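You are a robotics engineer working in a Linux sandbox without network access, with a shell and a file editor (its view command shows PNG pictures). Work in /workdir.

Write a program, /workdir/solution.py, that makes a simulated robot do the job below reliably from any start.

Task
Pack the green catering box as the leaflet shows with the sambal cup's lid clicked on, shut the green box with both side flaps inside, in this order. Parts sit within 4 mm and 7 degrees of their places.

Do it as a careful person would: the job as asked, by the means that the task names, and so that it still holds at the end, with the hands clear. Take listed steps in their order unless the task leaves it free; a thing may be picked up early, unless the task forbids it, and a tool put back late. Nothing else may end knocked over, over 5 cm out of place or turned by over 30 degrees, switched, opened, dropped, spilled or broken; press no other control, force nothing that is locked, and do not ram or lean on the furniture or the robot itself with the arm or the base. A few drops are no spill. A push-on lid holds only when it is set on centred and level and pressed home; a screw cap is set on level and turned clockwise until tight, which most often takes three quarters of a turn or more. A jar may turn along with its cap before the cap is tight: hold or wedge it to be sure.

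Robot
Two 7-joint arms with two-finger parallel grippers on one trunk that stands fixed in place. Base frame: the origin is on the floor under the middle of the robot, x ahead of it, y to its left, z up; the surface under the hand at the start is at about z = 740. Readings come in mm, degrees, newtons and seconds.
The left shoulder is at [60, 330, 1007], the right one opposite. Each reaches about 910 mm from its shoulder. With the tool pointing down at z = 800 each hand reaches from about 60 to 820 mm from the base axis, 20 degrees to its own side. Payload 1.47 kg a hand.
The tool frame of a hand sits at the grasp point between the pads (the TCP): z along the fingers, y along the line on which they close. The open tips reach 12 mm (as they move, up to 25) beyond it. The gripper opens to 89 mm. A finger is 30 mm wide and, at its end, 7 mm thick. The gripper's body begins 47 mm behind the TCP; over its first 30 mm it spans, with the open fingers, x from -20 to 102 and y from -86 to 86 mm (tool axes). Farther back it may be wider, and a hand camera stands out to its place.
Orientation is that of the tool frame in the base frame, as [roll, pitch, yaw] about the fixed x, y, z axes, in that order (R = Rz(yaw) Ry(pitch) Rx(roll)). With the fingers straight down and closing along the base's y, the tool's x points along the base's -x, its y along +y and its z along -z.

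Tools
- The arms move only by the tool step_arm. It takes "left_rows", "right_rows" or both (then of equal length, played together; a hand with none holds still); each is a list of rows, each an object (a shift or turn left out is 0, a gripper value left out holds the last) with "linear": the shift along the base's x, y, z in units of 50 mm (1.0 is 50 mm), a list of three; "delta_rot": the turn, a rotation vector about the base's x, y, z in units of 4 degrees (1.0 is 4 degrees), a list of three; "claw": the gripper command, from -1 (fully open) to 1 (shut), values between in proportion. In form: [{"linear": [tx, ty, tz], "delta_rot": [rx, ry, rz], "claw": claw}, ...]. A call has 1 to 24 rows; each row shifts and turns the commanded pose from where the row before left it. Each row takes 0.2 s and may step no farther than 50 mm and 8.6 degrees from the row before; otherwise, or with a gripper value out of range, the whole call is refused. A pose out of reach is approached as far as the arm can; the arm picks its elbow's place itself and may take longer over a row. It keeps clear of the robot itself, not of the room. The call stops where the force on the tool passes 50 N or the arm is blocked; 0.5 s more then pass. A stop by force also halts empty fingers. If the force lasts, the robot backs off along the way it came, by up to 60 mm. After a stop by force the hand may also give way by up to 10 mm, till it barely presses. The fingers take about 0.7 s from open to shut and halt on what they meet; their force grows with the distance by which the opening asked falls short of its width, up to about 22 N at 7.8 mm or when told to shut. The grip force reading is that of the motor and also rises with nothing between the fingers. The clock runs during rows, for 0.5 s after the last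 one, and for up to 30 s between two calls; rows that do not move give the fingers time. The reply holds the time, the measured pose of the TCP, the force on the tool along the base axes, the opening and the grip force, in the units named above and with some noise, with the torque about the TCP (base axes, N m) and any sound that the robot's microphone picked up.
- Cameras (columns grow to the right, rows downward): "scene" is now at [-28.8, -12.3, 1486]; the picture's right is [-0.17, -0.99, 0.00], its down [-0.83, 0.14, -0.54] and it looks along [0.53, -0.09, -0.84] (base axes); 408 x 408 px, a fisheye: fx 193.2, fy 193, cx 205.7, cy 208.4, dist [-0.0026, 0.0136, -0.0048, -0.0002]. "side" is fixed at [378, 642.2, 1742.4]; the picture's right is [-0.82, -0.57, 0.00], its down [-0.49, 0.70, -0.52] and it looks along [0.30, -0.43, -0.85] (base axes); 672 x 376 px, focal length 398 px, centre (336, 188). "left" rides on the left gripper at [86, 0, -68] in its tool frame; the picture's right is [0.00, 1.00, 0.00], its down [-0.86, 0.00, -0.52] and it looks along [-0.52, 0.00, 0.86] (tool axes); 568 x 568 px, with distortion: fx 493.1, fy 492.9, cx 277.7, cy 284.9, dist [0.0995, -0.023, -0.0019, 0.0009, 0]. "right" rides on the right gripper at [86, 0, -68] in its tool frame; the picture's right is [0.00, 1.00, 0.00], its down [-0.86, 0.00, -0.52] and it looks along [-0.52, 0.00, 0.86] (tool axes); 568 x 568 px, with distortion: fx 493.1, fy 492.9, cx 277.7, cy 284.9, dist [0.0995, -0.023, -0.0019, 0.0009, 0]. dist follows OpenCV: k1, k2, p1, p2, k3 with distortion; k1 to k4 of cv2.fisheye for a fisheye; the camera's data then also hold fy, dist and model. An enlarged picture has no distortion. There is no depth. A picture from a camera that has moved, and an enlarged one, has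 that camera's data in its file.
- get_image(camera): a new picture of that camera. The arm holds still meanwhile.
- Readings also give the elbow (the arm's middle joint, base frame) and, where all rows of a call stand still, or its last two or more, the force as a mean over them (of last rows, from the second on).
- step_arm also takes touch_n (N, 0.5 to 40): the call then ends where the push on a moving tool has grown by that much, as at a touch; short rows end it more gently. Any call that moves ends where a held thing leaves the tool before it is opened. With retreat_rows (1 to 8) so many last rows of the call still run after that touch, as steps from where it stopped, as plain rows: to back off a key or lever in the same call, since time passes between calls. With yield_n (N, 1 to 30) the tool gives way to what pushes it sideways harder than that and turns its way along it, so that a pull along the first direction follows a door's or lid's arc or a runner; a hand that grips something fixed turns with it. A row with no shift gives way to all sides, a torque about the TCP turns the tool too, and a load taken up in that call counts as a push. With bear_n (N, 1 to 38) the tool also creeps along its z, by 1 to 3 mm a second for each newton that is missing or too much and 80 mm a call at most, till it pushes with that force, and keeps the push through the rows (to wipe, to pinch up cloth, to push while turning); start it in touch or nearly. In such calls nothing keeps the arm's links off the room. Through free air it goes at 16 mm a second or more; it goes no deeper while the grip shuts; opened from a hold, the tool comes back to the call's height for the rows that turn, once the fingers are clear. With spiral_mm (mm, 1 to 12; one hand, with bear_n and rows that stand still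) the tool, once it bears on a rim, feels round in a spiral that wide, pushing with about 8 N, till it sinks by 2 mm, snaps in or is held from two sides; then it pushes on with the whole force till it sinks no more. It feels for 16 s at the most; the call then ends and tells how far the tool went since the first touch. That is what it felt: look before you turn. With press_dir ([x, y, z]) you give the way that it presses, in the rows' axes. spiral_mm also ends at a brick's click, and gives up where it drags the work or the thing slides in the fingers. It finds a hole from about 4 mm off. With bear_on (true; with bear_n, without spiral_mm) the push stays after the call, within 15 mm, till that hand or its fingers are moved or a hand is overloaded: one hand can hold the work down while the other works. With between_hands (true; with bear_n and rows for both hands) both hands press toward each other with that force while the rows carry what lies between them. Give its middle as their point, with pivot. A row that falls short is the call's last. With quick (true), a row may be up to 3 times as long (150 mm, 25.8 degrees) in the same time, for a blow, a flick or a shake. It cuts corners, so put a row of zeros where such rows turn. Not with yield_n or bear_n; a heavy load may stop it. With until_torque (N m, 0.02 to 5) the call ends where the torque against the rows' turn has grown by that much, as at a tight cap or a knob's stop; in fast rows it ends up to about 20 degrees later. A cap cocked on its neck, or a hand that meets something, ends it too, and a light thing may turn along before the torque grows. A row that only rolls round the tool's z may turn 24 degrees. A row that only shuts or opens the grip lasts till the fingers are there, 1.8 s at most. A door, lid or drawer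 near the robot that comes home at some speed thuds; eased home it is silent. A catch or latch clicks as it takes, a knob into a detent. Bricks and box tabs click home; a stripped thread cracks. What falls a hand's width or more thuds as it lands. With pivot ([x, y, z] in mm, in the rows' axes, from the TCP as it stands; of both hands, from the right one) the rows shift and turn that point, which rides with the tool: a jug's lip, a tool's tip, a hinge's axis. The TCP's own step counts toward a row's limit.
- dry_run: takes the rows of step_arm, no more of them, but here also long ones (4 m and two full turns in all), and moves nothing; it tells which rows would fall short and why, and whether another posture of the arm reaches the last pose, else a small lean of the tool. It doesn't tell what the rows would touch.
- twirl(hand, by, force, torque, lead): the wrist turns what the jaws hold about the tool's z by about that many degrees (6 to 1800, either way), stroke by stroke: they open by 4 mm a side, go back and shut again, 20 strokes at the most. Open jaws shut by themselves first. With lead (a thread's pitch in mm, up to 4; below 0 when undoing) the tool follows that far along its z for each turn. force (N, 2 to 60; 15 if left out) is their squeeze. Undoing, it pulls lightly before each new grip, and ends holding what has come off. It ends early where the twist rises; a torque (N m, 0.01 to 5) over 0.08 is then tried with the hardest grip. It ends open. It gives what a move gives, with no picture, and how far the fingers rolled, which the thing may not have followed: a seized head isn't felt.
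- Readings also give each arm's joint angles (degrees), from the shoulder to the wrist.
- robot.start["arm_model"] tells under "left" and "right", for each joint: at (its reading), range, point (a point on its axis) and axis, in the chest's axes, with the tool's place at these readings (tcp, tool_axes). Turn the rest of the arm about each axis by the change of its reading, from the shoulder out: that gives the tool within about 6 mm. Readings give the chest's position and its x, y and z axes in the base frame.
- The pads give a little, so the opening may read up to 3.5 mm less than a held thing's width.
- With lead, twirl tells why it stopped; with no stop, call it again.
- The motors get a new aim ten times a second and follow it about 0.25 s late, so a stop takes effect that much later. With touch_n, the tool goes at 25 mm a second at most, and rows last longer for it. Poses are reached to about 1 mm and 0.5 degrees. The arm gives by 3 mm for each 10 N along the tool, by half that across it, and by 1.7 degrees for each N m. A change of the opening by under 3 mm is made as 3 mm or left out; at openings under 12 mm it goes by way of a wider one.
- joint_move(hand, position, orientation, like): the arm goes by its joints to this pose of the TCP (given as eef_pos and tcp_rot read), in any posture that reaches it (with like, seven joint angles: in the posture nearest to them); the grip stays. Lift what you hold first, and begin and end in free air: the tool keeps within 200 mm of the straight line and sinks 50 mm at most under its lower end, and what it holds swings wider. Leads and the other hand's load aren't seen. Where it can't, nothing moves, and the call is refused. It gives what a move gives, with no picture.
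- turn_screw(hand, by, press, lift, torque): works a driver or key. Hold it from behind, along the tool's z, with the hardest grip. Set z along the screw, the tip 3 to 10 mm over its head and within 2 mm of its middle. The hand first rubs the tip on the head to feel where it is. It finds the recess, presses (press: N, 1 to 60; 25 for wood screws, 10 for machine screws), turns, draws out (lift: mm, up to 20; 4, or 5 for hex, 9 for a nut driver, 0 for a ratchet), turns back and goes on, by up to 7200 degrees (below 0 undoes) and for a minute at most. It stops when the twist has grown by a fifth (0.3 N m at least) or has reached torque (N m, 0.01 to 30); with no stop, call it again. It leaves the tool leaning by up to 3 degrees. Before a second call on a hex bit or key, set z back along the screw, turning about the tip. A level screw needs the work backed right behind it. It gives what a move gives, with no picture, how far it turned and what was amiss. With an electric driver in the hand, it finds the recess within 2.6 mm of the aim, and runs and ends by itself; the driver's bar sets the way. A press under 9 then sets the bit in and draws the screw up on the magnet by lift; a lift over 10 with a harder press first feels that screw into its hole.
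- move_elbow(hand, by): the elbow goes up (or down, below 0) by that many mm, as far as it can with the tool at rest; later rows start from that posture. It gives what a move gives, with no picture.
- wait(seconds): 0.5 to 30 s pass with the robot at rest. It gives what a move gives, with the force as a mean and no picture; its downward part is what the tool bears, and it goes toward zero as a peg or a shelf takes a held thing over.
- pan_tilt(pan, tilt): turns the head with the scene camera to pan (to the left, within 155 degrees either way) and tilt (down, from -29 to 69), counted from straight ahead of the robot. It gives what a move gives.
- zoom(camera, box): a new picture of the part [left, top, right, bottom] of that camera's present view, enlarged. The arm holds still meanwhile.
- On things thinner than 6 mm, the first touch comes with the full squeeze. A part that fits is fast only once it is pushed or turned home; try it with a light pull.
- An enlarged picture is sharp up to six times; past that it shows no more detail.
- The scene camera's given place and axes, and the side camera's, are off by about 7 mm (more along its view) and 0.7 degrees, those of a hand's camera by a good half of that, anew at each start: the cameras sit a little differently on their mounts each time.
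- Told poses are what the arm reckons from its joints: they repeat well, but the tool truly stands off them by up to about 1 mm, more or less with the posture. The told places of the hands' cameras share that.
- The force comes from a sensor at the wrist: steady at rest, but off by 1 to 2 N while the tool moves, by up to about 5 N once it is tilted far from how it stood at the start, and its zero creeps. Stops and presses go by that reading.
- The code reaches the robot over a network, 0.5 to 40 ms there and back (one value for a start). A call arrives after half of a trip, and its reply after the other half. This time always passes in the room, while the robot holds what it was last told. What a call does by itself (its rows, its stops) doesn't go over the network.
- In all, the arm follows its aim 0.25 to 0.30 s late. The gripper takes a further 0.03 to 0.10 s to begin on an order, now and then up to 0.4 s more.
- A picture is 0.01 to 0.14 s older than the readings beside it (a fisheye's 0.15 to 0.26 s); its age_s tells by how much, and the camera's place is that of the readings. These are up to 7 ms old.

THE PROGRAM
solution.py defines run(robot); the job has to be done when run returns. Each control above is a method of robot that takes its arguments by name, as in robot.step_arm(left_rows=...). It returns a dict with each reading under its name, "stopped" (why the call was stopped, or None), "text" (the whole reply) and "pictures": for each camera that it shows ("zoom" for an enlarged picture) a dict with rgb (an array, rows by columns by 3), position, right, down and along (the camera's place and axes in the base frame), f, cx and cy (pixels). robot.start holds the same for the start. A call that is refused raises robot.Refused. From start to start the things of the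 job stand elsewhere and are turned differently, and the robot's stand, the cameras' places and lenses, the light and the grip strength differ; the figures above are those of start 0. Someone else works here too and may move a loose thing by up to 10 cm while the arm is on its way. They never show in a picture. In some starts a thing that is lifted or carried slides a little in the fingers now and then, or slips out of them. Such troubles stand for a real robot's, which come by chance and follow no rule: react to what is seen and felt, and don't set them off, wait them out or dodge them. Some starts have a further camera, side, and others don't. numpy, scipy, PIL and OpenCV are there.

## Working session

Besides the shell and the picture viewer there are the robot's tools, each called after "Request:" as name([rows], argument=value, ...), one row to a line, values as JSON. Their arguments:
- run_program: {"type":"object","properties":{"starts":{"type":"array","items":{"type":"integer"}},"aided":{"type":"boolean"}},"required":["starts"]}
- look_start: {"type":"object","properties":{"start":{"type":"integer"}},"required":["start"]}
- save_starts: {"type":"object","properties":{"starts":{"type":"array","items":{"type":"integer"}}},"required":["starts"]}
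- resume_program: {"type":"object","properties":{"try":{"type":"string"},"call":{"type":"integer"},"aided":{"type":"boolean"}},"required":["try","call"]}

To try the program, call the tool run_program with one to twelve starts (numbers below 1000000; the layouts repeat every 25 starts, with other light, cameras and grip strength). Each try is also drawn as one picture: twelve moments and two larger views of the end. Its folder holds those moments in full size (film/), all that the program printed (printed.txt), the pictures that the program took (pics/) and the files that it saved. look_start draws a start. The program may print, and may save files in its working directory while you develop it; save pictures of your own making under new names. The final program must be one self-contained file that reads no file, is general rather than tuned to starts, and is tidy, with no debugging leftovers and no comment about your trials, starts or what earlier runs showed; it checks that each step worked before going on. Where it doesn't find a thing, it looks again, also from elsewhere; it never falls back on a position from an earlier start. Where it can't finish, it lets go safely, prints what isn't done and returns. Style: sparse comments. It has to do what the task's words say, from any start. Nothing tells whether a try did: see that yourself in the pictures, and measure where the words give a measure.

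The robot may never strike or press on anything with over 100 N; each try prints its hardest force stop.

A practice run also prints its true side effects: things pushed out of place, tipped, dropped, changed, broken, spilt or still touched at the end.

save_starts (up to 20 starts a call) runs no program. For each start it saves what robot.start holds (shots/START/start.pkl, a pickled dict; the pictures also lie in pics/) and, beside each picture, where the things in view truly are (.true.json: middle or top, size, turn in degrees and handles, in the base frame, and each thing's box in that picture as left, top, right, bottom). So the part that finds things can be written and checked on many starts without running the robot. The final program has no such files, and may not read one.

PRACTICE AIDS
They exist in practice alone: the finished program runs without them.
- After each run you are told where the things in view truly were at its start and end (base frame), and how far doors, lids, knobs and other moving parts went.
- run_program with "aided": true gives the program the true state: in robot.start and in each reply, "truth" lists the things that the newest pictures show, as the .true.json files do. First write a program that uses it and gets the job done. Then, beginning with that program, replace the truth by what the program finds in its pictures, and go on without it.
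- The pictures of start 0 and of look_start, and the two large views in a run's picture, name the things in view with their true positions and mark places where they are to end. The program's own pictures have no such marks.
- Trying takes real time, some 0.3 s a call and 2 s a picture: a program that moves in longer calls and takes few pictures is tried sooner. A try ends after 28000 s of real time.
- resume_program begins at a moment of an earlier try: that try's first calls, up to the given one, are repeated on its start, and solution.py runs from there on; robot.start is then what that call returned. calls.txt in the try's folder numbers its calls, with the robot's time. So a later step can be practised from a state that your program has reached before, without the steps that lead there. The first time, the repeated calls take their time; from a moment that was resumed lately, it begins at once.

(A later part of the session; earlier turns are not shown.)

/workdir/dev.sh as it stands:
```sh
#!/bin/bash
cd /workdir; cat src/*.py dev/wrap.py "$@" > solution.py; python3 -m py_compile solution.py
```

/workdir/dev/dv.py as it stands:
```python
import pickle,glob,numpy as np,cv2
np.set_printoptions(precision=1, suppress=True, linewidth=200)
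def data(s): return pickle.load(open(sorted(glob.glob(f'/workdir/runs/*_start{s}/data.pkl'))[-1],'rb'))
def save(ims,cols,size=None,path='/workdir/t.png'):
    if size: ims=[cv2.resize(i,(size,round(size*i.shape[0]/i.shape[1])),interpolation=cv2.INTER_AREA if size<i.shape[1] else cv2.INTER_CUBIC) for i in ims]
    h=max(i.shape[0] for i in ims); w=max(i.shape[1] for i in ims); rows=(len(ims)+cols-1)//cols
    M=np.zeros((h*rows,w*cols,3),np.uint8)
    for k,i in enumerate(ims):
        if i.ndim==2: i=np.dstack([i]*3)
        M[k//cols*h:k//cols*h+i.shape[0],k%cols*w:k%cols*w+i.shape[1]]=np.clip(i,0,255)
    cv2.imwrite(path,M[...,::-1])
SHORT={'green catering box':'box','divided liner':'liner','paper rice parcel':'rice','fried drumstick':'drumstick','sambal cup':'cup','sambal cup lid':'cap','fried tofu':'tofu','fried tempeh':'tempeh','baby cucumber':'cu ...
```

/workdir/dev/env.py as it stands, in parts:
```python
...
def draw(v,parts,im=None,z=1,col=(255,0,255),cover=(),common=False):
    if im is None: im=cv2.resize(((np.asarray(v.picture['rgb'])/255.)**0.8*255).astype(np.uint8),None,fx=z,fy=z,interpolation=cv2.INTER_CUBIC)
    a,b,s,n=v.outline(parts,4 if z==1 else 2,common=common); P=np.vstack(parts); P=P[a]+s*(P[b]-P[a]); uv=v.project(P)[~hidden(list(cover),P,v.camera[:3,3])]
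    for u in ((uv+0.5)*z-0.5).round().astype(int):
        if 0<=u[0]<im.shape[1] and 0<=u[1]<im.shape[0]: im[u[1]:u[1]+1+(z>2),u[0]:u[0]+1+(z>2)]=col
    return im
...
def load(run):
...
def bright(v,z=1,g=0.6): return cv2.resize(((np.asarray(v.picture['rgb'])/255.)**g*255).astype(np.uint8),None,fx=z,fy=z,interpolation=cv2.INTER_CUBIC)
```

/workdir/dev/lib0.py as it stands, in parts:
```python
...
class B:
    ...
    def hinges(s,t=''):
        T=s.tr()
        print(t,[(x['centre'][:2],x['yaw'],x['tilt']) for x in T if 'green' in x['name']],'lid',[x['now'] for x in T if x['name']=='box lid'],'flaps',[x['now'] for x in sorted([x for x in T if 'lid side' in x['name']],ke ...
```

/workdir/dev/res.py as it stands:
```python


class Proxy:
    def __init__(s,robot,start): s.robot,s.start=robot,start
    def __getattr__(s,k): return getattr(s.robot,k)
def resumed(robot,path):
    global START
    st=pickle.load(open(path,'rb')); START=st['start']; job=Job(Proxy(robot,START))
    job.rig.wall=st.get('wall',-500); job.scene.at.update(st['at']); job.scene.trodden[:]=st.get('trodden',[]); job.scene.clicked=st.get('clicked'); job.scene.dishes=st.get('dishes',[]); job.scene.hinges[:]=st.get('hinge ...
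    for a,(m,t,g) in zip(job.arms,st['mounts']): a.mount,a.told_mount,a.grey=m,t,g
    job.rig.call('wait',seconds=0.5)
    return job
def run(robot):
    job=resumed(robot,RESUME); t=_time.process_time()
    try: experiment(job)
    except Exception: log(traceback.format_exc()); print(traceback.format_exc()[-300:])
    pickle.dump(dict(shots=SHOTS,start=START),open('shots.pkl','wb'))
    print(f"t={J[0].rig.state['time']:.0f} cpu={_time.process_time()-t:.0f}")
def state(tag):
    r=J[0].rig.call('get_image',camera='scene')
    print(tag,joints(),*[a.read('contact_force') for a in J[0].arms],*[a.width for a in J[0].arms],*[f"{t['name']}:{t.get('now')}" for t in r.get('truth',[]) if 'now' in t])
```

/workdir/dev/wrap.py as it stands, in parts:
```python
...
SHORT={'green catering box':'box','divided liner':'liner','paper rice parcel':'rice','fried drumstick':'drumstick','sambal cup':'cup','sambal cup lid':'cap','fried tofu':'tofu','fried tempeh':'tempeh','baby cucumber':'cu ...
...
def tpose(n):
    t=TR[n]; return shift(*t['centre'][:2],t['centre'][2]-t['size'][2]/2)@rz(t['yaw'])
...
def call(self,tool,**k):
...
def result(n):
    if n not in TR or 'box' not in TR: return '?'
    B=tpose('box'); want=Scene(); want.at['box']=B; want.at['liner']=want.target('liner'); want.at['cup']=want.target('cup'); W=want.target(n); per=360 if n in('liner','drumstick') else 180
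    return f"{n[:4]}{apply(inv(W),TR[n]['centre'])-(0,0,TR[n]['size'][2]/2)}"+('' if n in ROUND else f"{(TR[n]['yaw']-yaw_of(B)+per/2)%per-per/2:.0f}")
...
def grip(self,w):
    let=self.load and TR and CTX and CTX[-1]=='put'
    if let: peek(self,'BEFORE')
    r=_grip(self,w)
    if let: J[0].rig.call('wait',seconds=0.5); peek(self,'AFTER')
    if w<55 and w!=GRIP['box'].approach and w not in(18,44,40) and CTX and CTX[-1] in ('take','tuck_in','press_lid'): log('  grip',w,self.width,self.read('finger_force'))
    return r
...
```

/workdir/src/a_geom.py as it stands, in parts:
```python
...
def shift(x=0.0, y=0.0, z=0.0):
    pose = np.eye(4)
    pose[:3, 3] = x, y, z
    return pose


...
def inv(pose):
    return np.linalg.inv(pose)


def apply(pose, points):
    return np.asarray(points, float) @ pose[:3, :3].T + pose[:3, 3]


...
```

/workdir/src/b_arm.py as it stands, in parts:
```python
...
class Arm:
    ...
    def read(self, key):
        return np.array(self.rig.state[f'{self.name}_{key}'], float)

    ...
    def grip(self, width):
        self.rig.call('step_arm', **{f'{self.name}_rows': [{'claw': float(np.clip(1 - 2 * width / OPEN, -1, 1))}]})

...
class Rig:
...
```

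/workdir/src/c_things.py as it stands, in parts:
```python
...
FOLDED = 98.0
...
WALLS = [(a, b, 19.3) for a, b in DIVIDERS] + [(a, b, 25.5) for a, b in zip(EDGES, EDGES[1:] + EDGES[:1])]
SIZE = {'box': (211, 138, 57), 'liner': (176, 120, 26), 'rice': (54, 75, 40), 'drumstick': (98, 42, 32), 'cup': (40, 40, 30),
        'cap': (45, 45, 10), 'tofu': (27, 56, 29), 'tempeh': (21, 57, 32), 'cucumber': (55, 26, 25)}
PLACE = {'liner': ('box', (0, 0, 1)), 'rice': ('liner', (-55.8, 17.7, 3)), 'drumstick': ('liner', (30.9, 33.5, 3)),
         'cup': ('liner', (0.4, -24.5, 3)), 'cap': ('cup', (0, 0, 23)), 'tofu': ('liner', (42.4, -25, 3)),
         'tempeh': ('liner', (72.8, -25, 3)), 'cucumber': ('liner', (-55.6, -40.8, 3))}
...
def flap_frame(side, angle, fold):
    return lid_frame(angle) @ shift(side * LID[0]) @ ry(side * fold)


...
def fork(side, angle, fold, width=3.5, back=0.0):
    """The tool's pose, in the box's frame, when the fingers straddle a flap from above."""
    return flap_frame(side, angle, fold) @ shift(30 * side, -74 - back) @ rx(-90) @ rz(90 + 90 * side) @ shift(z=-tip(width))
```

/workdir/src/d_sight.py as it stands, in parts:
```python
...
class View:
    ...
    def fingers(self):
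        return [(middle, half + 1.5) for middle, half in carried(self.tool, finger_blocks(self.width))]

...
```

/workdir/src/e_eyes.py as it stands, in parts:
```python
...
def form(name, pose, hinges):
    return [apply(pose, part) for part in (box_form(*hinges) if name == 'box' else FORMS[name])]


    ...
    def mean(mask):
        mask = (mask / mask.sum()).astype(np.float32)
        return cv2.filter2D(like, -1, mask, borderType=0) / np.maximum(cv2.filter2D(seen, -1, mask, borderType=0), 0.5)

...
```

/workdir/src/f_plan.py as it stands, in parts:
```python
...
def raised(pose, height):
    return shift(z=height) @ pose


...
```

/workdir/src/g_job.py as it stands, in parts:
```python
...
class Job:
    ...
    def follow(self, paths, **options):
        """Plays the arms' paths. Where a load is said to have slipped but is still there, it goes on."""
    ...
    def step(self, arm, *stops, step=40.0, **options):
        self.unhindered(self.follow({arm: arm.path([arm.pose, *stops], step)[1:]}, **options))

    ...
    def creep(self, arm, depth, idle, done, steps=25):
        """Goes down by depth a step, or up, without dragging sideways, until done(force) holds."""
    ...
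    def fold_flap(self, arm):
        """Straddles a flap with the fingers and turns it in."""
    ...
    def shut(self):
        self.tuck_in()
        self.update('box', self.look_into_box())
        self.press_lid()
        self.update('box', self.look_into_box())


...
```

```bash
cd /workdir; for s in 15 19 10 5; do echo == $s; grep " ALL" runs/036_start$s/log.txt | tail -1 | cut -c1-250; grep "tuck_in\|fold_flap" runs/036_start$s/trace.txt | sed 's/\[-\?[0-9]*, [-0-9, ]*\]//g' | cut -c1-210 | tail -$([ $s = 15 ] && echo 22 || echo 11); done
```

```text
== 15
[526 650]   ALL line[-1.  -1.  -0.5]1 drum[ 0.1  0.5 -0.5]1 rice[-1.2  0.3 -1.5]0 cup[ 0.6 -1.5 -1.5] cap[ 0.6 -1.5 -0.5] tofu[-0.4 -1.  -1. ]2 temp[ 1.2 -1.  -1.5]-0 cucu[-0.4 -0.2 -1. ]1
528 shut/tuck_in step_ 23 5.2s l [582.2  97.4 958.7]  w24.8 g0.1 F[-1.4 -0.4  0.7]
529 shut/tuck_in joint 0 1.0s l [582.7  97.6 959.1]  w24.8 g0.1 F[-1.  -0.7 -0.1]
531 shut/tuck_in step_ 4 3.4s l [561.2  96.4 891.3]  w24.8 g0.1 F[-1.  -0.2  0.1]
532 shut/tuck_in step_ 1 1.0s l [561.3  96.7 891.4]  w3.5 g0.0 F[-1.  -0.5 -0.1]
533 shut/tuck_in step_ 15 3.5s l [534.7  62.8 899.2]  w0.5 g2.5 F[-0.7 -0.2  0.1]
534 shut/tuck_in step_ 1 1.1s r [408.7 -39.9 945.6]  w24.5 g0.0 F[ 0.   0.6 -0.4]
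535 shut/tuck_in joint 0 0.9s r [408.8 -40.2 958.3]  w24.5 g0.1 F[-0.1  0.5 -0.6]
536 shut/tuck_in joint 0 2.9s r [ 582.7 -225.1  958.7]  w24.5 g0.1 F[ 0.   0.  -0.1]
537 shut/tuck_in step_ 7 2.0s r [ 583.1 -167.5  959.3]  w24.5 g0.1 F[ 0.  -0.7  0.3]
539 shut/tuck_in step_ 4 3.4s r [ 561.1 -166.6  890.6]  w24.5 g0.0 F[-0.1 -0.5 -0.1]
540 shut/tuck_in step_ 1 5.5s r [ 561.2 -166.5  891.6]  w2.8 g5.0 F[-0.1 -0.5  1.8]
541 shut/tuck_in step_ 15 3.6s r [ 534.4 -133.1  898.5]  w0.5 g3.4 F[-0.8 -0.9 -0.1]
542 shut/tuck_in step_ 1 5.5s r [ 534.4 -133.2  898.5]  w0.5 g3.4 F[-0.6 -1.  -0.3]
543 shut/tuck_in step_ 4 1.3s l [512.9  62.4 897.2]  w0.5 g23.3 F[-1.1 -0.2 -0.5] r [ 512.9 -132.8  895.6]  w0.5 g3.1 F[ 0.3 -0.9 -0.9]
544 shut/tuck_in step_ 4 1.4s l [486.3  62.6 888.2]  w0.5 g23.2 F[-1.1 -0.6 -0.5] r [ 486.7 -133.1  885.5]  w0.8 g3.7 F[ 0.   0.1 -1. ]
545 shut/tuck_in step_ 4 1.3s l [463.5  62.4 872.7]  w0.5 g23.2 F[-0.4 -1.  -0.5] r [ 464.1 -132.7  868.8]  w0.8 g3.7 F[-0.4  0.3 -1. ]
546 shut/tuck_in step_ 4 1.4s l [445.   62.4 849.5]  w0.5 g23.4 F[-0.3  0.2  0.4] r [ 445.6 -133.   844.9]  w1.2 g3.3 F[-0.4  0.5 -1.9]
547 shut/tuck_in step_ 1 0.9s l [444.9  62.4 849.4]  w14.0 g0.1 F[-1.2 -0.1 -0.2]
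548 shut/tuck_in step_ 1 0.9s r [ 445.6 -133.   845.1]  w14.0 g0.0 F[-0.1  0.7 -0.5]
549 shut/tuck_in step_ 13 3.2s l [487.9  61.6 978.7]  w14.0 g0.1 F[-0.9 -0.9  0. ] r [ 487.9 -132.4  977.1]  w14.0 g0.0 F[-0.2 -0.3 -0.1]
550 shut/tuck_in joint 0 2.2s l [ 429.8  310.8 1167.7]  w14.0 g0.0 F[-1.2 -0.8 -0.2]
551 shut/tuck_in joint 0 1.9s r [ 429.8 -310.8 1167. ]  w14.0 g0.1 F[ 0.  -0.6 -0.4]
== 19
[587 782]   ALL line[-0.  -2.  -0.5]0 drum[ 0.1 -0.5 -0.5]0 rice[ 1.8 -0.7 -1.5]1 cup[-0.4 -1.5 -1.5] cap[-0.4 -1.5 -0.5] tofu[ 0.6 -1.  -1. ]1 temp[ 0.2 -1.  -1.5]-0 cucu[ 0.6 -0.2 -1. ]-1
602 shut/tuck_in step_ 15 3.6s r [564.1 -98.6 899.9]  w3.3 g0.1 F[ 0.5  0.3 -0.5]
603 shut/tuck_in step_ 1 1.4s r [563.7 -97.7 899.6]  w0.4 g23.0 F[ 0.2  1.8 -0.4]
604 shut/tuck_in step_ 4 1.4s l [544.3  97.3 897.8]  w0.4 g23.5 F[ 0.6 -3.2 -0.7] r [544.1 -97.7 897.8]  w0.4 g23.0 F[0.7 2.7 2.9]
605 shut/tuck_in step_ 4 1.4s l [518.3  97.1 888.7]  w0.4 g22.9 F[ 0.8 -2.5 -0.3] r [516.4 -97.9 888.2]  w0.4 g23.6 F[1.8 3.2 2.6]
606 shut/tuck_in step_ 4 1.4s l [494.9  97.7 873.2]  w0.4 g22.8 F[ 0.8 -2.5  0.8] r [492.8 -97.1 872.2]  w0.7 g23.1 F[1.3 3.  2.9]
607 shut/tuck_in step_ 4 1.4s l [476.6  96.6 851.5]  w0.4 g23.5 F[ 0.9 -2.9  3.5] r [475.7 -98.1 850. ]  w0.7 g23.0 F[0.8 4.  3. ]
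608 shut/tuck_in step_ 1 1.9s l [476.3  96.5 851.8]  w14.1 g0.1 F[ 0.1  0.5 -1. ]
609 shut/tuck_in step_ 1 0.9s r [475.4 -99.5 848.6]  w14.1 g0.1 F[0.4 0.6 2.5]
610 shut/tuck_in step_ 13 3.3s l [519.8 100.4 974.5]  w14.1 g0.1 F[-0.1  0.2 -0.2] r [518.  -97.3 978.2]  w14.1 g0.0 F[ 0.7 -0.4  0.6]
611 shut/tuck_in joint 0 2.1s l [ 429.6  311.1 1167.6]  w14.1 g0.1 F[0.  0.3 0.2]
612 shut/tuck_in joint 0 2.1s r [ 429.5 -311.6 1167.6]  w14.1 g0.0 F[0.5 0.2 0.6]
== 10
[587 734]   ALL line[-0.7  1.2 -0.5]0 drum[-0.4  2.2 -0.5]3 rice[-1.5  0.7 -1.5]1 cup[-0.4 -0.2 -1.5] cap[-0.4 -0.2 -0.5] tofu[-0.9  1.3 -1. ]1 temp[-0.3  1.8 -1.5]2 cucu[ 0.1  0.  -1. ]3
608 shut/tuck_in step_ 15 3.5s r [492.8  63.7 899.5]  w3.2 g0.1 F[ 0.1 -0.1  0.2]
609 shut/tuck_in step_ 1 1.3s r [492.9  63.7 899.7]  w0.7 g23.0 F[ 0.4 -0.4  0.4]
610 shut/tuck_in step_ 4 1.3s l [424.6 248.7 897.7]  w3.7 g0.1 F[-0.2  0.4  0. ] r [472.   59.6 897. ]  w0.7 g23.0 F[0.7 0.7 2.8]
611 shut/tuck_in step_ 4 1.3s l [398.9 242.3 887. ]  w3.7 g0.0 F[0.2 0.1 0.2] r [447.1  52.3 887.9]  w0.7 g23.2 F[1.4 0.6 2.6]
612 shut/tuck_in step_ 4 1.4s l [377.8 236.8 872.6]  w3.7 g0.0 F[ 0.1  0.1 -0.1] r [425.1  47.1 871.2]  w0.7 g23.0 F[ 1.1 -0.6  3.6]
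613 shut/tuck_in step_ 4 2.1s l [360.5 233.2 849.5]  w3.7 g0.1 F[0.1 0.3 0.2] r [406.9  43.2 850.3]  w0.5 g23.0 F[-0.7 -0.7  4.5]
614 shut/tuck_in step_ 1 0.9s l [360.1 232.2 849.5]  w13.6 g0.0 F[ 0.1  0.2 -0.1]
615 shut/tuck_in step_ 1 1.8s r [406.2  43.1 849.9]  w14.0 g0.0 F[-0.7  0.5 -0.1]
616 shut/tuck_in step_ 13 3.1s l [402.7 243.5 978.2]  w13.6 g0.0 F[0.1 0.  0.1] r [449.9  53.3 976.7]  w14.0 g0.0 F[-0.2 -0.2 -0.2]
617 shut/tuck_in joint 0 2.0s l [ 430.5  311.2 1166.6]  w13.6 g0.0 F[0.1 0.  0.6]
618 shut/tuck_in joint 0 2.7s r [ 429.9 -311.2 1167.4]  w14.0 g0.0 F[-0.2  0.  -0.3]
== 5
[624 797]   ALL line[-1.   0.  -0.5]0 drum[ 0.1  0.5 -0.5]-1 rice[-0.2 -0.7 -1.5]-1 cup[-0.4 -0.5 -1.5] cap[-0.4 -0.5 -0.5] tofu[-0.4  1.  -1. ]2 temp[ 0.2  1.  -1.5]1 cucu[-0.4 -1.2 -1. ]0
639 shut/tuck_in step_ 15 3.5s r [538.7 -98.1 900. ]  w3.6 g0.1 F[-0.7  0.1  0.1]
640 shut/tuck_in step_ 1 1.4s r [538.5 -98.  899.6]  w0.3 g23.6 F[-0.7 -0.3 -0.1]
641 shut/tuck_in step_ 4 1.3s l [516.1  97.  898. ]  w3.6 g0.0 F[-0.6 -0.3 -0.6] r [518.9 -98.7 896.9]  w0.7 g22.9 F[ 0.9 -0.1  1.7]
642 shut/tuck_in step_ 4 1.4s l [490.7  97.4 887.2]  w3.6 g0.0 F[-0.5 -0.1 -0.6] r [491.2 -98.3 887.3]  w0.7 g23.1 F[ 0.4 -1.9  3.5]
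643 shut/tuck_in step_ 4 1.4s l [467.8  97.1 872.4]  w3.6 g0.1 F[-0.3  0.3  0. ] r [469.1 -98.2 871.6]  w0.7 g22.9 F[ 0.  -2.5  4. ]
644 shut/tuck_in step_ 4 1.3s l [450.5  96.8 850. ]  w3.6 g0.1 F[-0.5  0.3 -0.4] r [451.3 -98.4 850.3]  w0.7 g22.7 F[-2.3 -1.6  4.8]
645 shut/tuck_in step_ 1 1.0s l [450.4  96.7 850. ]  w13.5 g0.0 F[-0.5  0.2 -0.4]
646 shut/tuck_in step_ 1 1.0s r [451.4 -98.3 848.2]  w13.9 g0.0 F[-0.9 -1.1  1.5]
647 shut/tuck_in step_ 13 3.3s l [492.5  96.4 977.7]  w13.5 g0.0 F[ 0.  -0.3 -0.2] r [494.3 -98.2 978.3]  w13.9 g0.0 F[-0.6 -0.5  0.4]
648 shut/tuck_in joint 0 2.1s l [ 429.9  310.7 1166.7]  w13.5 g0.0 F[ 0.  -0.2 -0.3]
649 shut/tuck_in joint 0 2.0s r [ 429.6 -310.8 1166.9]  w13.9 g0.0 F[-0.1 -0.6  0.2]
```

```bash
cd /workdir && cat > dev/x1.py <<'E'
RESUME='/workdir/runs/036_start5/state_624.pkl'
NAMES=('liner','drumstick','rice','cap','tofu','tempeh','cucumber')
_c2=Rig.call; LAST=[None]
def call2(self,tool,**k):
    r=_c2(self,tool,**k)
    if tool=='step_arm':
        p=self.robot.get_image(camera='scene')
        for t in p['truth']: TR[SHORT.get(t['name'],t['name'])]=t
        s=' '.join(result(n).replace(' ','') for n in NAMES)+f" {TR['box']['centre']} {TR['box']['yaw']} {TR['box']['tilt']}"
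        if s!=LAST[0]: print(NC[0],CTX[-1:],TR['box lid']['now'],r.get('heard'),s)
        LAST[0]=s
    return r
Rig.call=call2
def experiment(job):
    job.shut()
E
./dev.sh dev/res.py dev/x1.py
```

```text
(no output)
```

Request:
resume_program(try="036_start5", call=624, aided=true)

```text
start 5: the program ran to its end; ended at 898 s after 87 calls; force stops 0; side effects: none; picture: runs/037_start5/film.png
truly, at the start (base frame, mm): green catering box middle [720.0, 20.0, 769.0], turned 70.0 degrees; divided liner middle [444.0, 131.0, 753.0], turned -143.0 degrees; paper rice parcel middle [728.0, 373.0, 764.0], turned -89.0 degrees; baby cucumber middle [706.0, -190.0, 756.0], turned -10.0 degrees; fried drumstick middle [731.0, 263.0, 760.0], turned -81.0 degrees; sambal cup middle [645.0, -469.0, 755.0], turned -64.0 degrees; fried tofu middle [706.0, -255.0, 758.0], turned -95.0 degrees; fried tempeh middle [706.0, -318.0, 760.0], turned -86.0 degrees; sambal cup lid middle [470.0, -226.0, 745.0], turned -62.0 degrees; lid side flap middle [599.0, -67.0, 856.0], turned to -0.0 degrees (shut 101.0, open 0.0); box lid middle [639.0, 49.0, 865.0], turned to -8.1 degrees (shut 97.0, open 0.0); lid side flap middle [683.0, 164.0, 856.0], turned to -0.0 degrees (shut 101.0, open 0.0); shallow steel dish middle [706.0, -255.0, 746.0], turned -90.0 degrees
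truly, at the end (base frame, mm): green catering box middle [470.0, -1.0, 769.0], turned -90.0 degrees; divided liner middle [470.0, -1.0, 754.0], turned -90.0 degrees; paper rice parcel middle [486.0, 54.0, 763.0], turned 89.0 degrees; baby cucumber middle [428.0, 55.0, 756.0], turned 89.0 degrees; fried drumstick middle [503.0, -33.0, 760.0], turned -91.0 degrees; sambal cup middle [444.0, -1.0, 758.0], turned 55.0 degrees; fried tofu middle [444.0, -43.0, 758.0], turned -89.0 degrees; fried tempeh middle [444.0, -73.0, 759.0], turned -90.0 degrees; sambal cup lid middle [444.0, -1.0, 772.0], turned 26.0 degrees; box lid middle [469.0, -1.0, 795.0], turned to 98.0 degrees (shut 97.0, open 0.0); lid side flap middle [478.0, -100.0, 775.0], turned to 96.9 degrees (shut 101.0, open 0.0); lid side flap middle [479.0, 98.0, 775.0], turned to 96.9 degrees (shut 101.0, open 0.0); shallow steel dish middle [706.0, -255.0, 746.0], turned -90.0 degrees
truly, parts that move: lid side flap turns from 101 (shut) to 0 (open) degrees: -0 at the start, -0 to -0 on the way, -0 at the end; box lid turns from 97 (shut) to 0 (open) degrees: -8.1 at the start, -10.5 to 98 on the way, 98 at the end; lid side flap turns from 101 (shut) to 0 (open) degrees: -0 at the start, -0 to -0 on the way, -0 at the end; lid side flap turns from 101 (shut) to 0 (open) degrees: -0 at the start, -0 to -0 on the way, -0 at the end; lid side flap turns from 101 (shut) to 0 (open) degrees: -0 at the start, -0 to -0 on the way, -0 at the end; lid side flap turns from 101 (shut) to 0 (open) degrees: -0 at the start, -0 to -0 on the way, -0 at the end; lid side flap turns from 101 (shut) to 0 (open) degrees: -0 at the start, -0 to -0 on the way, -0 at the end; lid side flap turns from 101 (shut) to 0 (open)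 degrees: -0 at the start, -0 to -0 on the way, -0 at the end
.4-0.5-0.5] tofu[-0.41.-1.]2 temp[0.21.-1.5]1 cucu[-0.4-1.2-1.]0 [469.0, 0.0, 769.0] -90.0 0
8 ['tuck_in'] -6.5 thud line[0.0.-0.5]0 drum[0.10.5-0.5]-1 rice[-0.2-1.7-1.5]-1 cap[-0.4-0.5-0.5] tofu[0.60.-1.]2 temp[0.21.-1.5]1 cucu[-0.4-1.2-1.]0 [470.0, 0.0, 769.0] -90.0 0
12 ['tuck_in'] -6.9 None line[0.0.-0.5]0 drum[0.10.5-0.5]-1 rice[-0.2-1.7-1.5]-1 cap[0.6-0.5-0.5] tofu[0.60.-1.]2 temp[0.21.-1.5]-0 cucu[0.6-1.2-1.]0 [470.0, 0.0, 769.0] -90.0 0
16 ['tuck_in'] -9.7 None line[0.0.-0.5]0 drum[1.1-0.5-0.5]-1 rice[0.8-0.7-1.5]-1 cap[0.6-0.5-0.5] tofu[0.60.-1.]1 temp[0.20.-1.5]-0 cucu[-0.4-1.2-1.]-1 [471.0, -1.0, 769.0] -90.0 0
17 ['tuck_in'] -9.7 None line[0.0.-0.5]0 drum[1.10.5-0.5]-1 rice[-0.2-0.7-1.5]-1 cap[-0.4-0.5-0.5] tofu[0.60.-1.]1 temp[0.20.-1.5]-0 cucu[-0.4-0.2-1.]-1 [470.0, -1.0, 769.0] -90.0 0
18 ['tuck_in'] -0.1 None line[0.0.-0.5]0 drum[1.10.5-0.5]-1 rice[0.8-0.7-1.5]-1 cap[-0.4-0.5-0.5] tofu[0.60.-1.]1 temp[0.20.-1.5]-0 cucu[-0.4-0.2-1.]-1 [470.0, -1.0, 769.0] -90.0 0
19 ['tuck_in'] 15.6 None line[0.0.-1.5]0 drum[0.1-0.5-0.5]-1 rice[-0.2-1.7-1.5]-1 cap[-0.4-0.5-0.5] tofu[-0.40.-1.]1 temp[-0.80.-1.5]-0 cucu[-0.4-1.2-1.]-1 [471.0, -2.0, 769.0] -90.0 0
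20 ['tuck_in'] 31.0 None line[0.0.-1.5]0 drum[0.1-0.5-0.5]-1 rice[-0.2-0.7-1.5]-1 cap[-0.4-0.5-0.5] tofu[-0.4-1.-1.]1 temp[-0.8-1.-1.5]-0 cucu[-0.4-0.2-1.]-1 [470.0, -2.0, 769.0] -90.0 0
21 ['tuck_in'] 46.6 None line[-1.0.-1.5]0 drum[0.1-0.5-0.5]-1 rice[-0.2-1.7-1.5]-1 cap[-0.4-1.5-0.5] tofu[-0.4-1.-1.]1 temp[-0.8-1.-1.5]-0 cucu[-1.4-1.2-1.]-1 [470.0, -2.0, 769.0] -90.0 0
22 ['tuck_in'] 46.6 None line[0.0.-1.5]0 drum[1.1-0.5-0.5]-1 rice[0.8-1.7-1.5]-1 cap[-0.4-1.5-0.5] tofu[0.6-1.-1.]1 temp[0.2-1.-1.5]-0 cucu[-0.4-1.2-1.]-1 [470.0, -1.0, 769.0] -90.0 0
23 ['tuck_in'] 47.6 None line[-0.-1.-0.5]0 drum[1.1-0.5-0.5]-1 rice[0.8-1.7-1.5]-1 cap[-0.4-1.5-0.5] tofu[0.6-1.-1.]1 temp[0.2-1.-1.5]-0 cucu[-0.4-1.2-1.]-1 [470.0, -1.0, 769.0] -90.0 0
47 ['press_lid'] 98.0 None line[-0.-1.-0.5]0 drum[1.1-0.5-0.5]-1 rice[0.8-1.7-1.5]-1 cap[-0.4-1.5-0.5] tofu[-0.4-1.-1.]1 temp[0.2-1.-1.5]-0 cucu[-0.4-1.2-1.]-1 [470.0, -1.0, 769.0] -90.0 0
48 ['press_lid'] 98.0 None line[0.0.-1.5]0 drum[1.1-0.5-0.5]-1 rice[0.8-1.7-1.5]-1 cap[-0.4-1.5-0.5] tofu[-0.4-1.-1.]1 temp[-0.8-1.-1.5]-0 cucu[-0.4-1.2-1.]-1 [470.0, -1.0, 769.0] -90.0 0
49 ['press_lid'] 98.0 None line[0.0.-0.5]0 drum[1.1-0.5-0.5]-1 rice[0.8-1.7-1.5]-1 cap[-0.4-1.5-0.5] tofu[-0.4-1.-1.]1 temp[-0.8-1.-1.5]-0 cucu[-0.4-1.2-1.]-1 [470.0, -1.0, 769.0] -90.0 0
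t=898 cpu=4
```

```bash
cd /workdir && cat > dev/x1.py <<'E'
RESUME='/workdir/runs/036_start5/state_624.pkl'
NAMES=('drumstick','rice','cap','tofu','tempeh','cucumber')
def tell(tag):
    job=J[0]; job.rig.call('get_image',camera='scene'); B=tpose('box')
    d=np.array([apply(inv(B),TR[n]['centre'])[:2]-PLACE['cup' if n=='cap' else n][1][:2] for n in NAMES])
    print(tag,TR['box lid']['now'],'y',d[:,1],f"{d[:,1].mean():.1f} x {d[:,0].mean():.1f}",TR['box']['centre'],job.rig.right.force,job.rig.right.width,job.rig.left.width,job.rig.heard); job.rig.heard=''
def experiment(job):
    tell('0')
    for arm in job.arms: job.fold_flap(arm); tell('fold')
    box, lid, right, left = job.scene.at['box'], job.scene.hinges[0], job.rig.right, job.rig.left
    job.rig.call('wait',seconds=8); tell('wait loose')
    right.grip(0); tell('pinch')
    job.rig.call('wait',seconds=8); tell('wait pinch')
    def go(a,b,dz,n=6): job.follow({arm:[raised(box,-dz*(arm is right))@fork(-arm.side,x,FOLDED) for x in np.linspace(a,b,n+1)[1:]] for arm in job.arms})
    go(lid,lid,1.5,1); tell('press')
    job.rig.call('wait',seconds=8); tell('wait press')
    for k in range(3):
        go(lid,75,1.5); tell('down'); go(75,lid,1.5); tell('up')
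    go(lid,lid,-2,1); tell('lift')
    job.rig.call('wait',seconds=8); tell('wait lift')
E
./dev.sh dev/res.py dev/x1.py
```

```text
(no output)
```

Request:
resume_program(try="036_start5", call=624, aided=true)

```text
start 5: the program ran to its end; ended at 882 s after 45 calls; force stops 0; side effects: meal carton lid left flap is still touched; meal carton lid right flap is still touched; picture: runs/038_start5/film.png
truly, at the start (base frame, mm): green catering box middle [720.0, 20.0, 769.0], turned 70.0 degrees; divided liner middle [444.0, 131.0, 753.0], turned -143.0 degrees; paper rice parcel middle [728.0, 373.0, 764.0], turned -89.0 degrees; baby cucumber middle [706.0, -190.0, 756.0], turned -10.0 degrees; fried drumstick middle [731.0, 263.0, 760.0], turned -81.0 degrees; sambal cup middle [645.0, -469.0, 755.0], turned -64.0 degrees; fried tofu middle [706.0, -255.0, 758.0], turned -95.0 degrees; fried tempeh middle [706.0, -318.0, 760.0], turned -86.0 degrees; sambal cup lid middle [470.0, -226.0, 745.0], turned -62.0 degrees; lid side flap middle [599.0, -67.0, 856.0], turned to -0.0 degrees (shut 101.0, open 0.0); box lid middle [639.0, 49.0, 865.0], turned to -8.1 degrees (shut 97.0, open 0.0); lid side flap middle [683.0, 164.0, 856.0], turned to -0.0 degrees (shut 101.0, open 0.0); shallow steel dish middle [706.0, -255.0, 746.0], turned -90.0 degrees
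truly, at the end (base frame, mm): green catering box middle [471.0, -4.0, 770.0], turned -89.0 degrees; divided liner middle [471.0, -4.0, 755.0], turned -89.0 degrees; paper rice parcel middle [489.0, 52.0, 765.0], turned 90.0 degrees; baby cucumber middle [432.0, 51.0, 756.0], turned 90.0 degrees; fried drumstick middle [507.0, -35.0, 762.0], turned -90.0 degrees; fried tofu middle [450.0, -47.0, 760.0], turned -88.0 degrees; fried tempeh middle [450.0, -77.0, 762.0], turned -89.0 degrees; sambal cup lid middle [449.0, -4.0, 773.0], turned 27.0 degrees; lid side flap middle [538.0, -100.0, 865.0], turned to 98.1 degrees (shut 101.0, open 0.0); lid side flap middle [535.0, 97.0, 862.0], turned to 97.4 degrees (shut 101.0, open 0.0); box lid middle [559.0, -1.0, 866.0], turned to -10.1 degrees (shut 97.0, open 0.0); shallow steel dish middle [706.0, -255.0, 746.0], turned -90.0 degrees; shallow steel dish middle [730.0, 308.0, 746.0], turned -89.0 degrees
truly, parts that move: lid side flap turns from 101 (shut) to 0 (open) degrees: -0 at the start, -0 to -0 on the way, -0 at the end; box lid turns from 97 (shut) to 0 (open) degrees: -8.1 at the start, -11.1 to 21.9 on the way, -10.1 at the end; lid side flap turns from 101 (shut) to 0 (open) degrees: -0 at the start, -0 to -0 on the way, -0 at the end; lid side flap turns from 101 (shut) to 0 (open) degrees: -0.1 at the start, -0.1 to -0.1 on the way, -0.1 at the end; lid side flap turns from 101 (shut) to 0 (open) degrees: -0.1 at the start, -0.1 to -0.1 on the way, -0.1 at the end; lid side flap turns from 101 (shut) to 0 (open) degrees: 97.6 at the start, 97.5 to 97.6 on the way, 97.5 at the end; lid side flap turns from 101 (shut) to 0 (open) degrees: -0.1 at the start, -0.1 to -0.1 on the way, -0.1 at the end;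 lid side flap turns from 101 (shut) to 0 (open) degrees: 97.6 at the start, 97.6 to 97.6 on the way, 97.6 at the end
0 -10.5 y [ 0.5 -0.7 -0.5  1.   1.  -1.2] 0.0 x -0.2 [469.0, 0.0, 769.0] [-0.7 -1.   0.9] 88.8 88.8 
fold -8.1 y [ 0.5 -1.7 -0.5  0.   1.  -1.2] -0.3 x 0.3 [469.0, -2.0, 769.0] [-1.1 -0.9  1.1] 88.8 0.3 
fold -9.8 y [-0.  -1.7 -1.5  0.3 -0.3 -1.2] -0.8 x 0.1 [468.0, -3.0, 769.0] [-0.1 -0.8 -0.4] 0.7 0.3 
wait loose -9.8 y [-0.  -1.7 -0.5  0.2  0.7 -1.2] -0.4 x 0.5 [468.0, -3.0, 769.0] [-0.7 -0.6  0. ] 0.3 0.3 
pinch -9.8 y [-0.  -1.7 -0.5  0.2  0.7 -1.2] -0.4 x 0.5 [468.0, -3.0, 769.0] [-0.7 -0.5  0. ] 0.3 0.3 
wait pinch -9.8 y [-0.  -1.7 -1.5  0.2  0.7 -1.2] -0.6 x 0.5 [468.0, -3.0, 769.0] [-0.9 -0.6 -0.1] 0.3 0.3 
press -9.7 y [-0.  -1.7 -0.5  0.3  0.7 -1.2] -0.4 x 0.3 [468.0, -3.0, 769.0] [ 0.4 -2.2  2. ] 0.7 0.3 
wait press -9.7 y [-0.  -1.7 -1.5  0.3 -0.3 -1.2] -0.8 x 0.1 [468.0, -3.0, 769.0] [-0.6 -1.8  2.7] 0.7 0.7 
down 21.9 y [-1.  -2.7 -1.5 -0.7 -1.3 -2.2] -1.6 x -0.1 [468.0, -3.0, 769.0] [-0.1 -1.8  0.5] 0.3 0.3 thud
up -11.1 y [ 1.  -2.7 -0.5  1.2  2.7 -1.3] 0.1 x 1.0 [468.0, -1.0, 770.0] [-0.9  0.2 -2.6] 0.3 3.6 
down 21.4 y [-0.5 -2.7 -1.5 -1.   0.  -2.2] -1.3 x 0.8 [468.0, -2.0, 769.0] [-0.2 -0.6 -1.1] 0.3 0.7 
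up -10.3 y [3.  1.3 2.5 3.3 3.7 2.8] 2.7 x 0.2 [469.0, -3.0, 769.0] [-1.4  0.5 -1.2] 0.3 0.7 
down 21.2 y [-0.  -1.7 -0.5  0.3  0.7 -0.2] -0.3 x 0.1 [469.0, -2.0, 769.0] [-0.7  1.   0. ] 0.7 0.7 
up -10.2 y [3.  1.3 2.5 4.3 3.7 2.8] 2.9 x 0.3 [469.0, -3.0, 769.0] [-0.8  1.6 -1.5] 0.3 0.7 
lift -10.2 y [2.9 2.3 3.5 4.2 3.7 3.8] 3.4 x 0.9 [471.0, -3.0, 770.0] [-0.7  1.5 -3. ] 0.3 0.7 
wait lift -10.1 y [2.  1.3 2.5 3.3 2.7 2.8] 2.4 x 0.0 [471.0, -4.0, 770.0] [-0.8  1.8 -3. ] 0.3 0.7 
t=882 cpu=0
```

```bash
cd /workdir && python3 - <<'E'
s=open('/workdir/dev/x1.py').read()
s=s[:s.index('def experiment')]+'''def experiment(job):
    right,left=job.rig.right,job.rig.left
    def loose(box,a): return box@flap_frame(-1,a,FOLDED)@shift(z=-4.25)@inv(flap_frame(-1,a,FOLDED))@fork(-1,a,FOLDED,12)
    job.fold_flap(left); box,lid=job.scene.at['box'],job.scene.hinges[0]; left.grip(12); job.step(left,loose(box,lid)); tell('fold')
    job.fold_flap(right); right.grip(0); tell('pinch')
    def go(a,b,dz,n): job.follow({right:[raised(box,-dz)@fork(1,x,FOLDED) for x in np.linspace(a,b,n+1)[1:]],left:[loose(box,x) for x in np.linspace(a,b,n+1)[1:]]})
    for dz,n in ((1.5,8),(1.5,24),(1.5,4),(3,8),(3,24),(0,24)):
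        go(lid,lid,dz,1); go(lid,75,dz,n); tell(f'down {dz} {n}'); go(75,lid,dz,n); tell('   up')
'''
open('/workdir/dev/x1.py','w').write(s)
E
./dev.sh dev/res.py dev/x1.py
```

```text
(no output)
```

Request:
resume_program(try="036_start5", call=624, aided=true)

```text
start 5: the program ran to its end; ended at 851 s after 35 calls; force stops 0; side effects: meal carton lid left flap is still touched; meal carton lid right flap is still touched; picture: runs/039_start5/film.png
truly, at the start (base frame, mm): green catering box middle [720.0, 20.0, 769.0], turned 70.0 degrees; divided liner middle [444.0, 131.0, 753.0], turned -143.0 degrees; paper rice parcel middle [728.0, 373.0, 764.0], turned -89.0 degrees; baby cucumber middle [706.0, -190.0, 756.0], turned -10.0 degrees; fried drumstick middle [731.0, 263.0, 760.0], turned -81.0 degrees; sambal cup middle [645.0, -469.0, 755.0], turned -64.0 degrees; fried tofu middle [706.0, -255.0, 758.0], turned -95.0 degrees; fried tempeh middle [706.0, -318.0, 760.0], turned -86.0 degrees; sambal cup lid middle [470.0, -226.0, 745.0], turned -62.0 degrees; lid side flap middle [599.0, -67.0, 856.0], turned to -0.0 degrees (shut 101.0, open 0.0); box lid middle [639.0, 49.0, 865.0], turned to -8.1 degrees (shut 97.0, open 0.0); lid side flap middle [683.0, 164.0, 856.0], turned to -0.0 degrees (shut 101.0, open 0.0); shallow steel dish middle [706.0, -255.0, 746.0], turned -90.0 degrees
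truly, at the end (base frame, mm): green catering box middle [473.0, -3.0, 769.0], turned -89.0 degrees; divided liner middle [473.0, -3.0, 753.0], turned -89.0 degrees; paper rice parcel middle [488.0, 53.0, 763.0], turned 90.0 degrees; baby cucumber middle [430.0, 52.0, 756.0], turned 91.0 degrees; fried drumstick middle [506.0, -33.0, 760.0], turned -90.0 degrees; fried tofu middle [449.0, -46.0, 758.0], turned -87.0 degrees; fried tempeh middle [450.0, -76.0, 759.0], turned -89.0 degrees; sambal cup lid middle [448.0, -4.0, 772.0], turned 27.0 degrees; lid side flap middle [505.0, -100.0, 848.0], turned to 99.3 degrees (shut 101.0, open 0.0); lid side flap middle [500.0, 98.0, 848.0], turned to 94.2 degrees (shut 101.0, open 0.0); box lid middle [520.0, -2.0, 863.0], turned to 24.7 degrees (shut 97.0, open 0.0); shallow steel dish middle [706.0, -255.0, 746.0], turned -90.0 degrees; shallow steel dish middle [730.0, 308.0, 746.0], turned -89.0 degrees
truly, parts that move: lid side flap turns from 101 (shut) to 0 (open) degrees: -0 at the start, -0 to -0 on the way, -0 at the end; box lid turns from 97 (shut) to 0 (open) degrees: -8.1 at the start, -10.5 to 24.7 on the way, 24.7 at the end; lid side flap turns from 101 (shut) to 0 (open) degrees: -0 at the start, -0 to -0 on the way, -0 at the end; lid side flap turns from 101 (shut) to 0 (open) degrees: -0.1 at the start, -0.1 to -0.1 on the way, -0.1 at the end; lid side flap turns from 101 (shut) to 0 (open) degrees: -0.1 at the start, -0.1 to 103.4 on the way, 97 at the end; lid side flap turns from 101 (shut) to 0 (open) degrees: -0.1 at the start, -0.1 to -0.1 on the way, -0.1 at the end; lid side flap turns from 101 (shut) to 0 (open) degrees: -0.1 at the start, -0.1 to -0.1 on the way, -0.1 at the end; lid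 side flap turns from 101 (shut) to 0 (open) degrees: -0.3 at the start, -0.3 to -0.3 on the way, -0.3 at the end
fold -6.1 y [ 0.5 -1.7 -0.5  0.   1.  -1.2] -0.3 x 0.6 [470.0, 0.0, 769.0] [-1.1 -0.8  1.1] 88.8 11.6 thud
pinch -9.7 y [-0.5 -1.7 -0.5  0.   0.  -1.2] -0.7 x 0.5 [471.0, -1.0, 769.0] [-0.7 -0.8 -0.2] 0.3 11.6 
down 1.5 8 21.7 y [ 0.5 -1.7 -0.5  0.   1.  -1.2] -0.3 x 0.6 [471.0, 0.0, 769.0] [ 1.3 -2.3  5.5] 0.3 11.6 
   up -8.4 y [ 0.5 -0.7 -0.5  0.   0.  -1.2] -0.3 x -0.0 [470.0, 0.0, 769.0] [-2.1 -0.7  7.3] 0.3 11.6 
down 1.5 24 24.4 y [-0.  -1.7 -0.5  0.2  0.7 -1.3] -0.4 x 0.6 [473.0, -2.0, 769.0] [-1.2 -1.6  7.7] 0.3 11.6 
   up -8.1 y [-0.  -0.7 -0.5  0.3 -0.3 -0.2] -0.3 x 0.3 [471.0, -2.0, 769.0] [-0.3  0.8  6.7] 0.7 11.6 
down 1.5 4 24.7 y [-1.  -1.7 -0.5  0.3  0.7 -1.2] -0.6 x -0.0 [473.0, -3.0, 769.0] [ 1.  -2.4  6.7] 0.3 11.6 
 call
    t0=self.state['time']; r=_call(self,tool,**k); NC[0]+=1
                             ~~~~~^^^^^^^^^^^^^^^
  File "solution.py", line 309, in call
    raise Trouble(f'{tool} was refused: {refusal}')
<run_path>.Trouble: step_arm was refused: row 1 steps farther than a row can; nothing moved

t=851 cpu=0
```

```bash
cd /workdir
tail -14 runs/036_start16/log.txt | cut -c1-220; tail -5 runs/036_start16/trace.txt | cut -c1-200; python3 - <<'E'
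exec(open('/workdir/dev/env.py').read())
ims=[]
for r in ('036_start16','036_start19'):
    rig,V=load(r)
    for v in [v for v in V if 'tuck_in' in v.s['ctx']][:2]:
        v.arm.mount=v.s['mount']; ims.append(draw(v,form('box',v.s['at']['box'],v.s['hinges']),bright(v,1,0.8),cover=v.fingers())); print(v.s['hinges'],v.s['truth'].get('box lid',{}).get('now'))
save(ims,3,520)
E
```

```text
[552 702]   fit drumstick [111, 112] 0.79 moved 0.4 err [ 3.4 -1.6  5.1] -0.3 
[552 702]   fit rice [111, 112] 0.60 moved 0.4 err [ 3.7 -1.   3.3] -0.4 
[552 702]   fit cap [111, 112] 0.77 moved 0.2 err [ 2.5 -1.   1.6]  
[552 702]   fit tofu [111, 112] 0.69 moved 0.1 err [ 2.5 -0.1  2.5] 0.2 
[552 702]   fit tempeh [111, 112] 0.78 moved 0.2 err [ 0.9 -0.8  5.7] -0.0 
[552 702]   fit cucumber [111, 112] 0.73 moved 2.0 err [ 4.2 -0.3  3.3] 0.9 
[552 702]   ALL line[ 2.  -1.  -0.5]0 drum[ 1.1 -0.5 -0.5]0 rice[ 0.8  0.3 -1.5]-1 cup[ 2.6 -0.5 -1.5] cap[ 2.6 -0.5 -0.5] tofu[ 2.6 -1.  -1. ]1 temp[ 2.2  0.  -1.5]0 cucu[ 0.6 -1.2 -1. ]-1
[552 702]   RESULT cucu[ 0.6 -1.2 -1. ]-1 believed [3.  0.1] l[-6,-18,0,103,13,96,86] r[43,-24,2,150,-21,37,51]
[552 702] shut
[552 702] tuck_in
[553 704]   grip 25 24.5 0.0
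[557 712] STOP step_arm stopped in row 2 (left hand): the force on the tool changed by as much as was asked; the commanded pose now lies on the row's line, as far along as the tool got l[26,16,4,101,3,72,-61] r[43,-24,2,
[557 712] TROUBLE in tuck_in stopped in row 2 (left hand): the force on the tool changed by as much as was asked; the commanded pose now lies on the row's line, as far along as the tool got
[557 712] TROUBLE in shut stopped in row 2 (left hand): the force on the tool changed by as much as was asked; the commanded pose now lies on the row's line, as far along as the tool got
551 pack/inspect joint 0 4.3s r [368.9 -76.1 949.3] [43, -24, 2, 150, -21, 37, 51] w88.9 g0.0 F[-0.4  0.4 -0.4]
553 shut/tuck_in step_ 1 1.7s l [ 430.   311.1 1167.3] [-6, -18, 0, 103, 13, 96, 86] w24.5 g0.0 F[-0.2 -0.3  0.3]
554 shut/tuck_in step_ 23 5.2s l [497.1  57.3 962.4] [16, 16, 16, 97, 0, 75, -59] w24.5 g0.0 F[ 0.  -0.1  0.3]
555 shut/tuck_in joint 0 1.0s l [497.1  57.9 963.2] [26, 15, 4, 97, 4, 76, -61] w24.5 g0.0 F[-0.2 -0.1  0.3]
557 shut/tuck_in step_ 4 1.9s l [493.5  57.5 938.7] [26, 16, 4, 101, 3, 72, -61] w24.5 g0.0 F[0.4 0.5 1.2]
[98.9 -0.4 -0.2] -10.4
[107.1   1.4  -0.9] -12.0
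[107.1  98.   -0.9] -11.2
```

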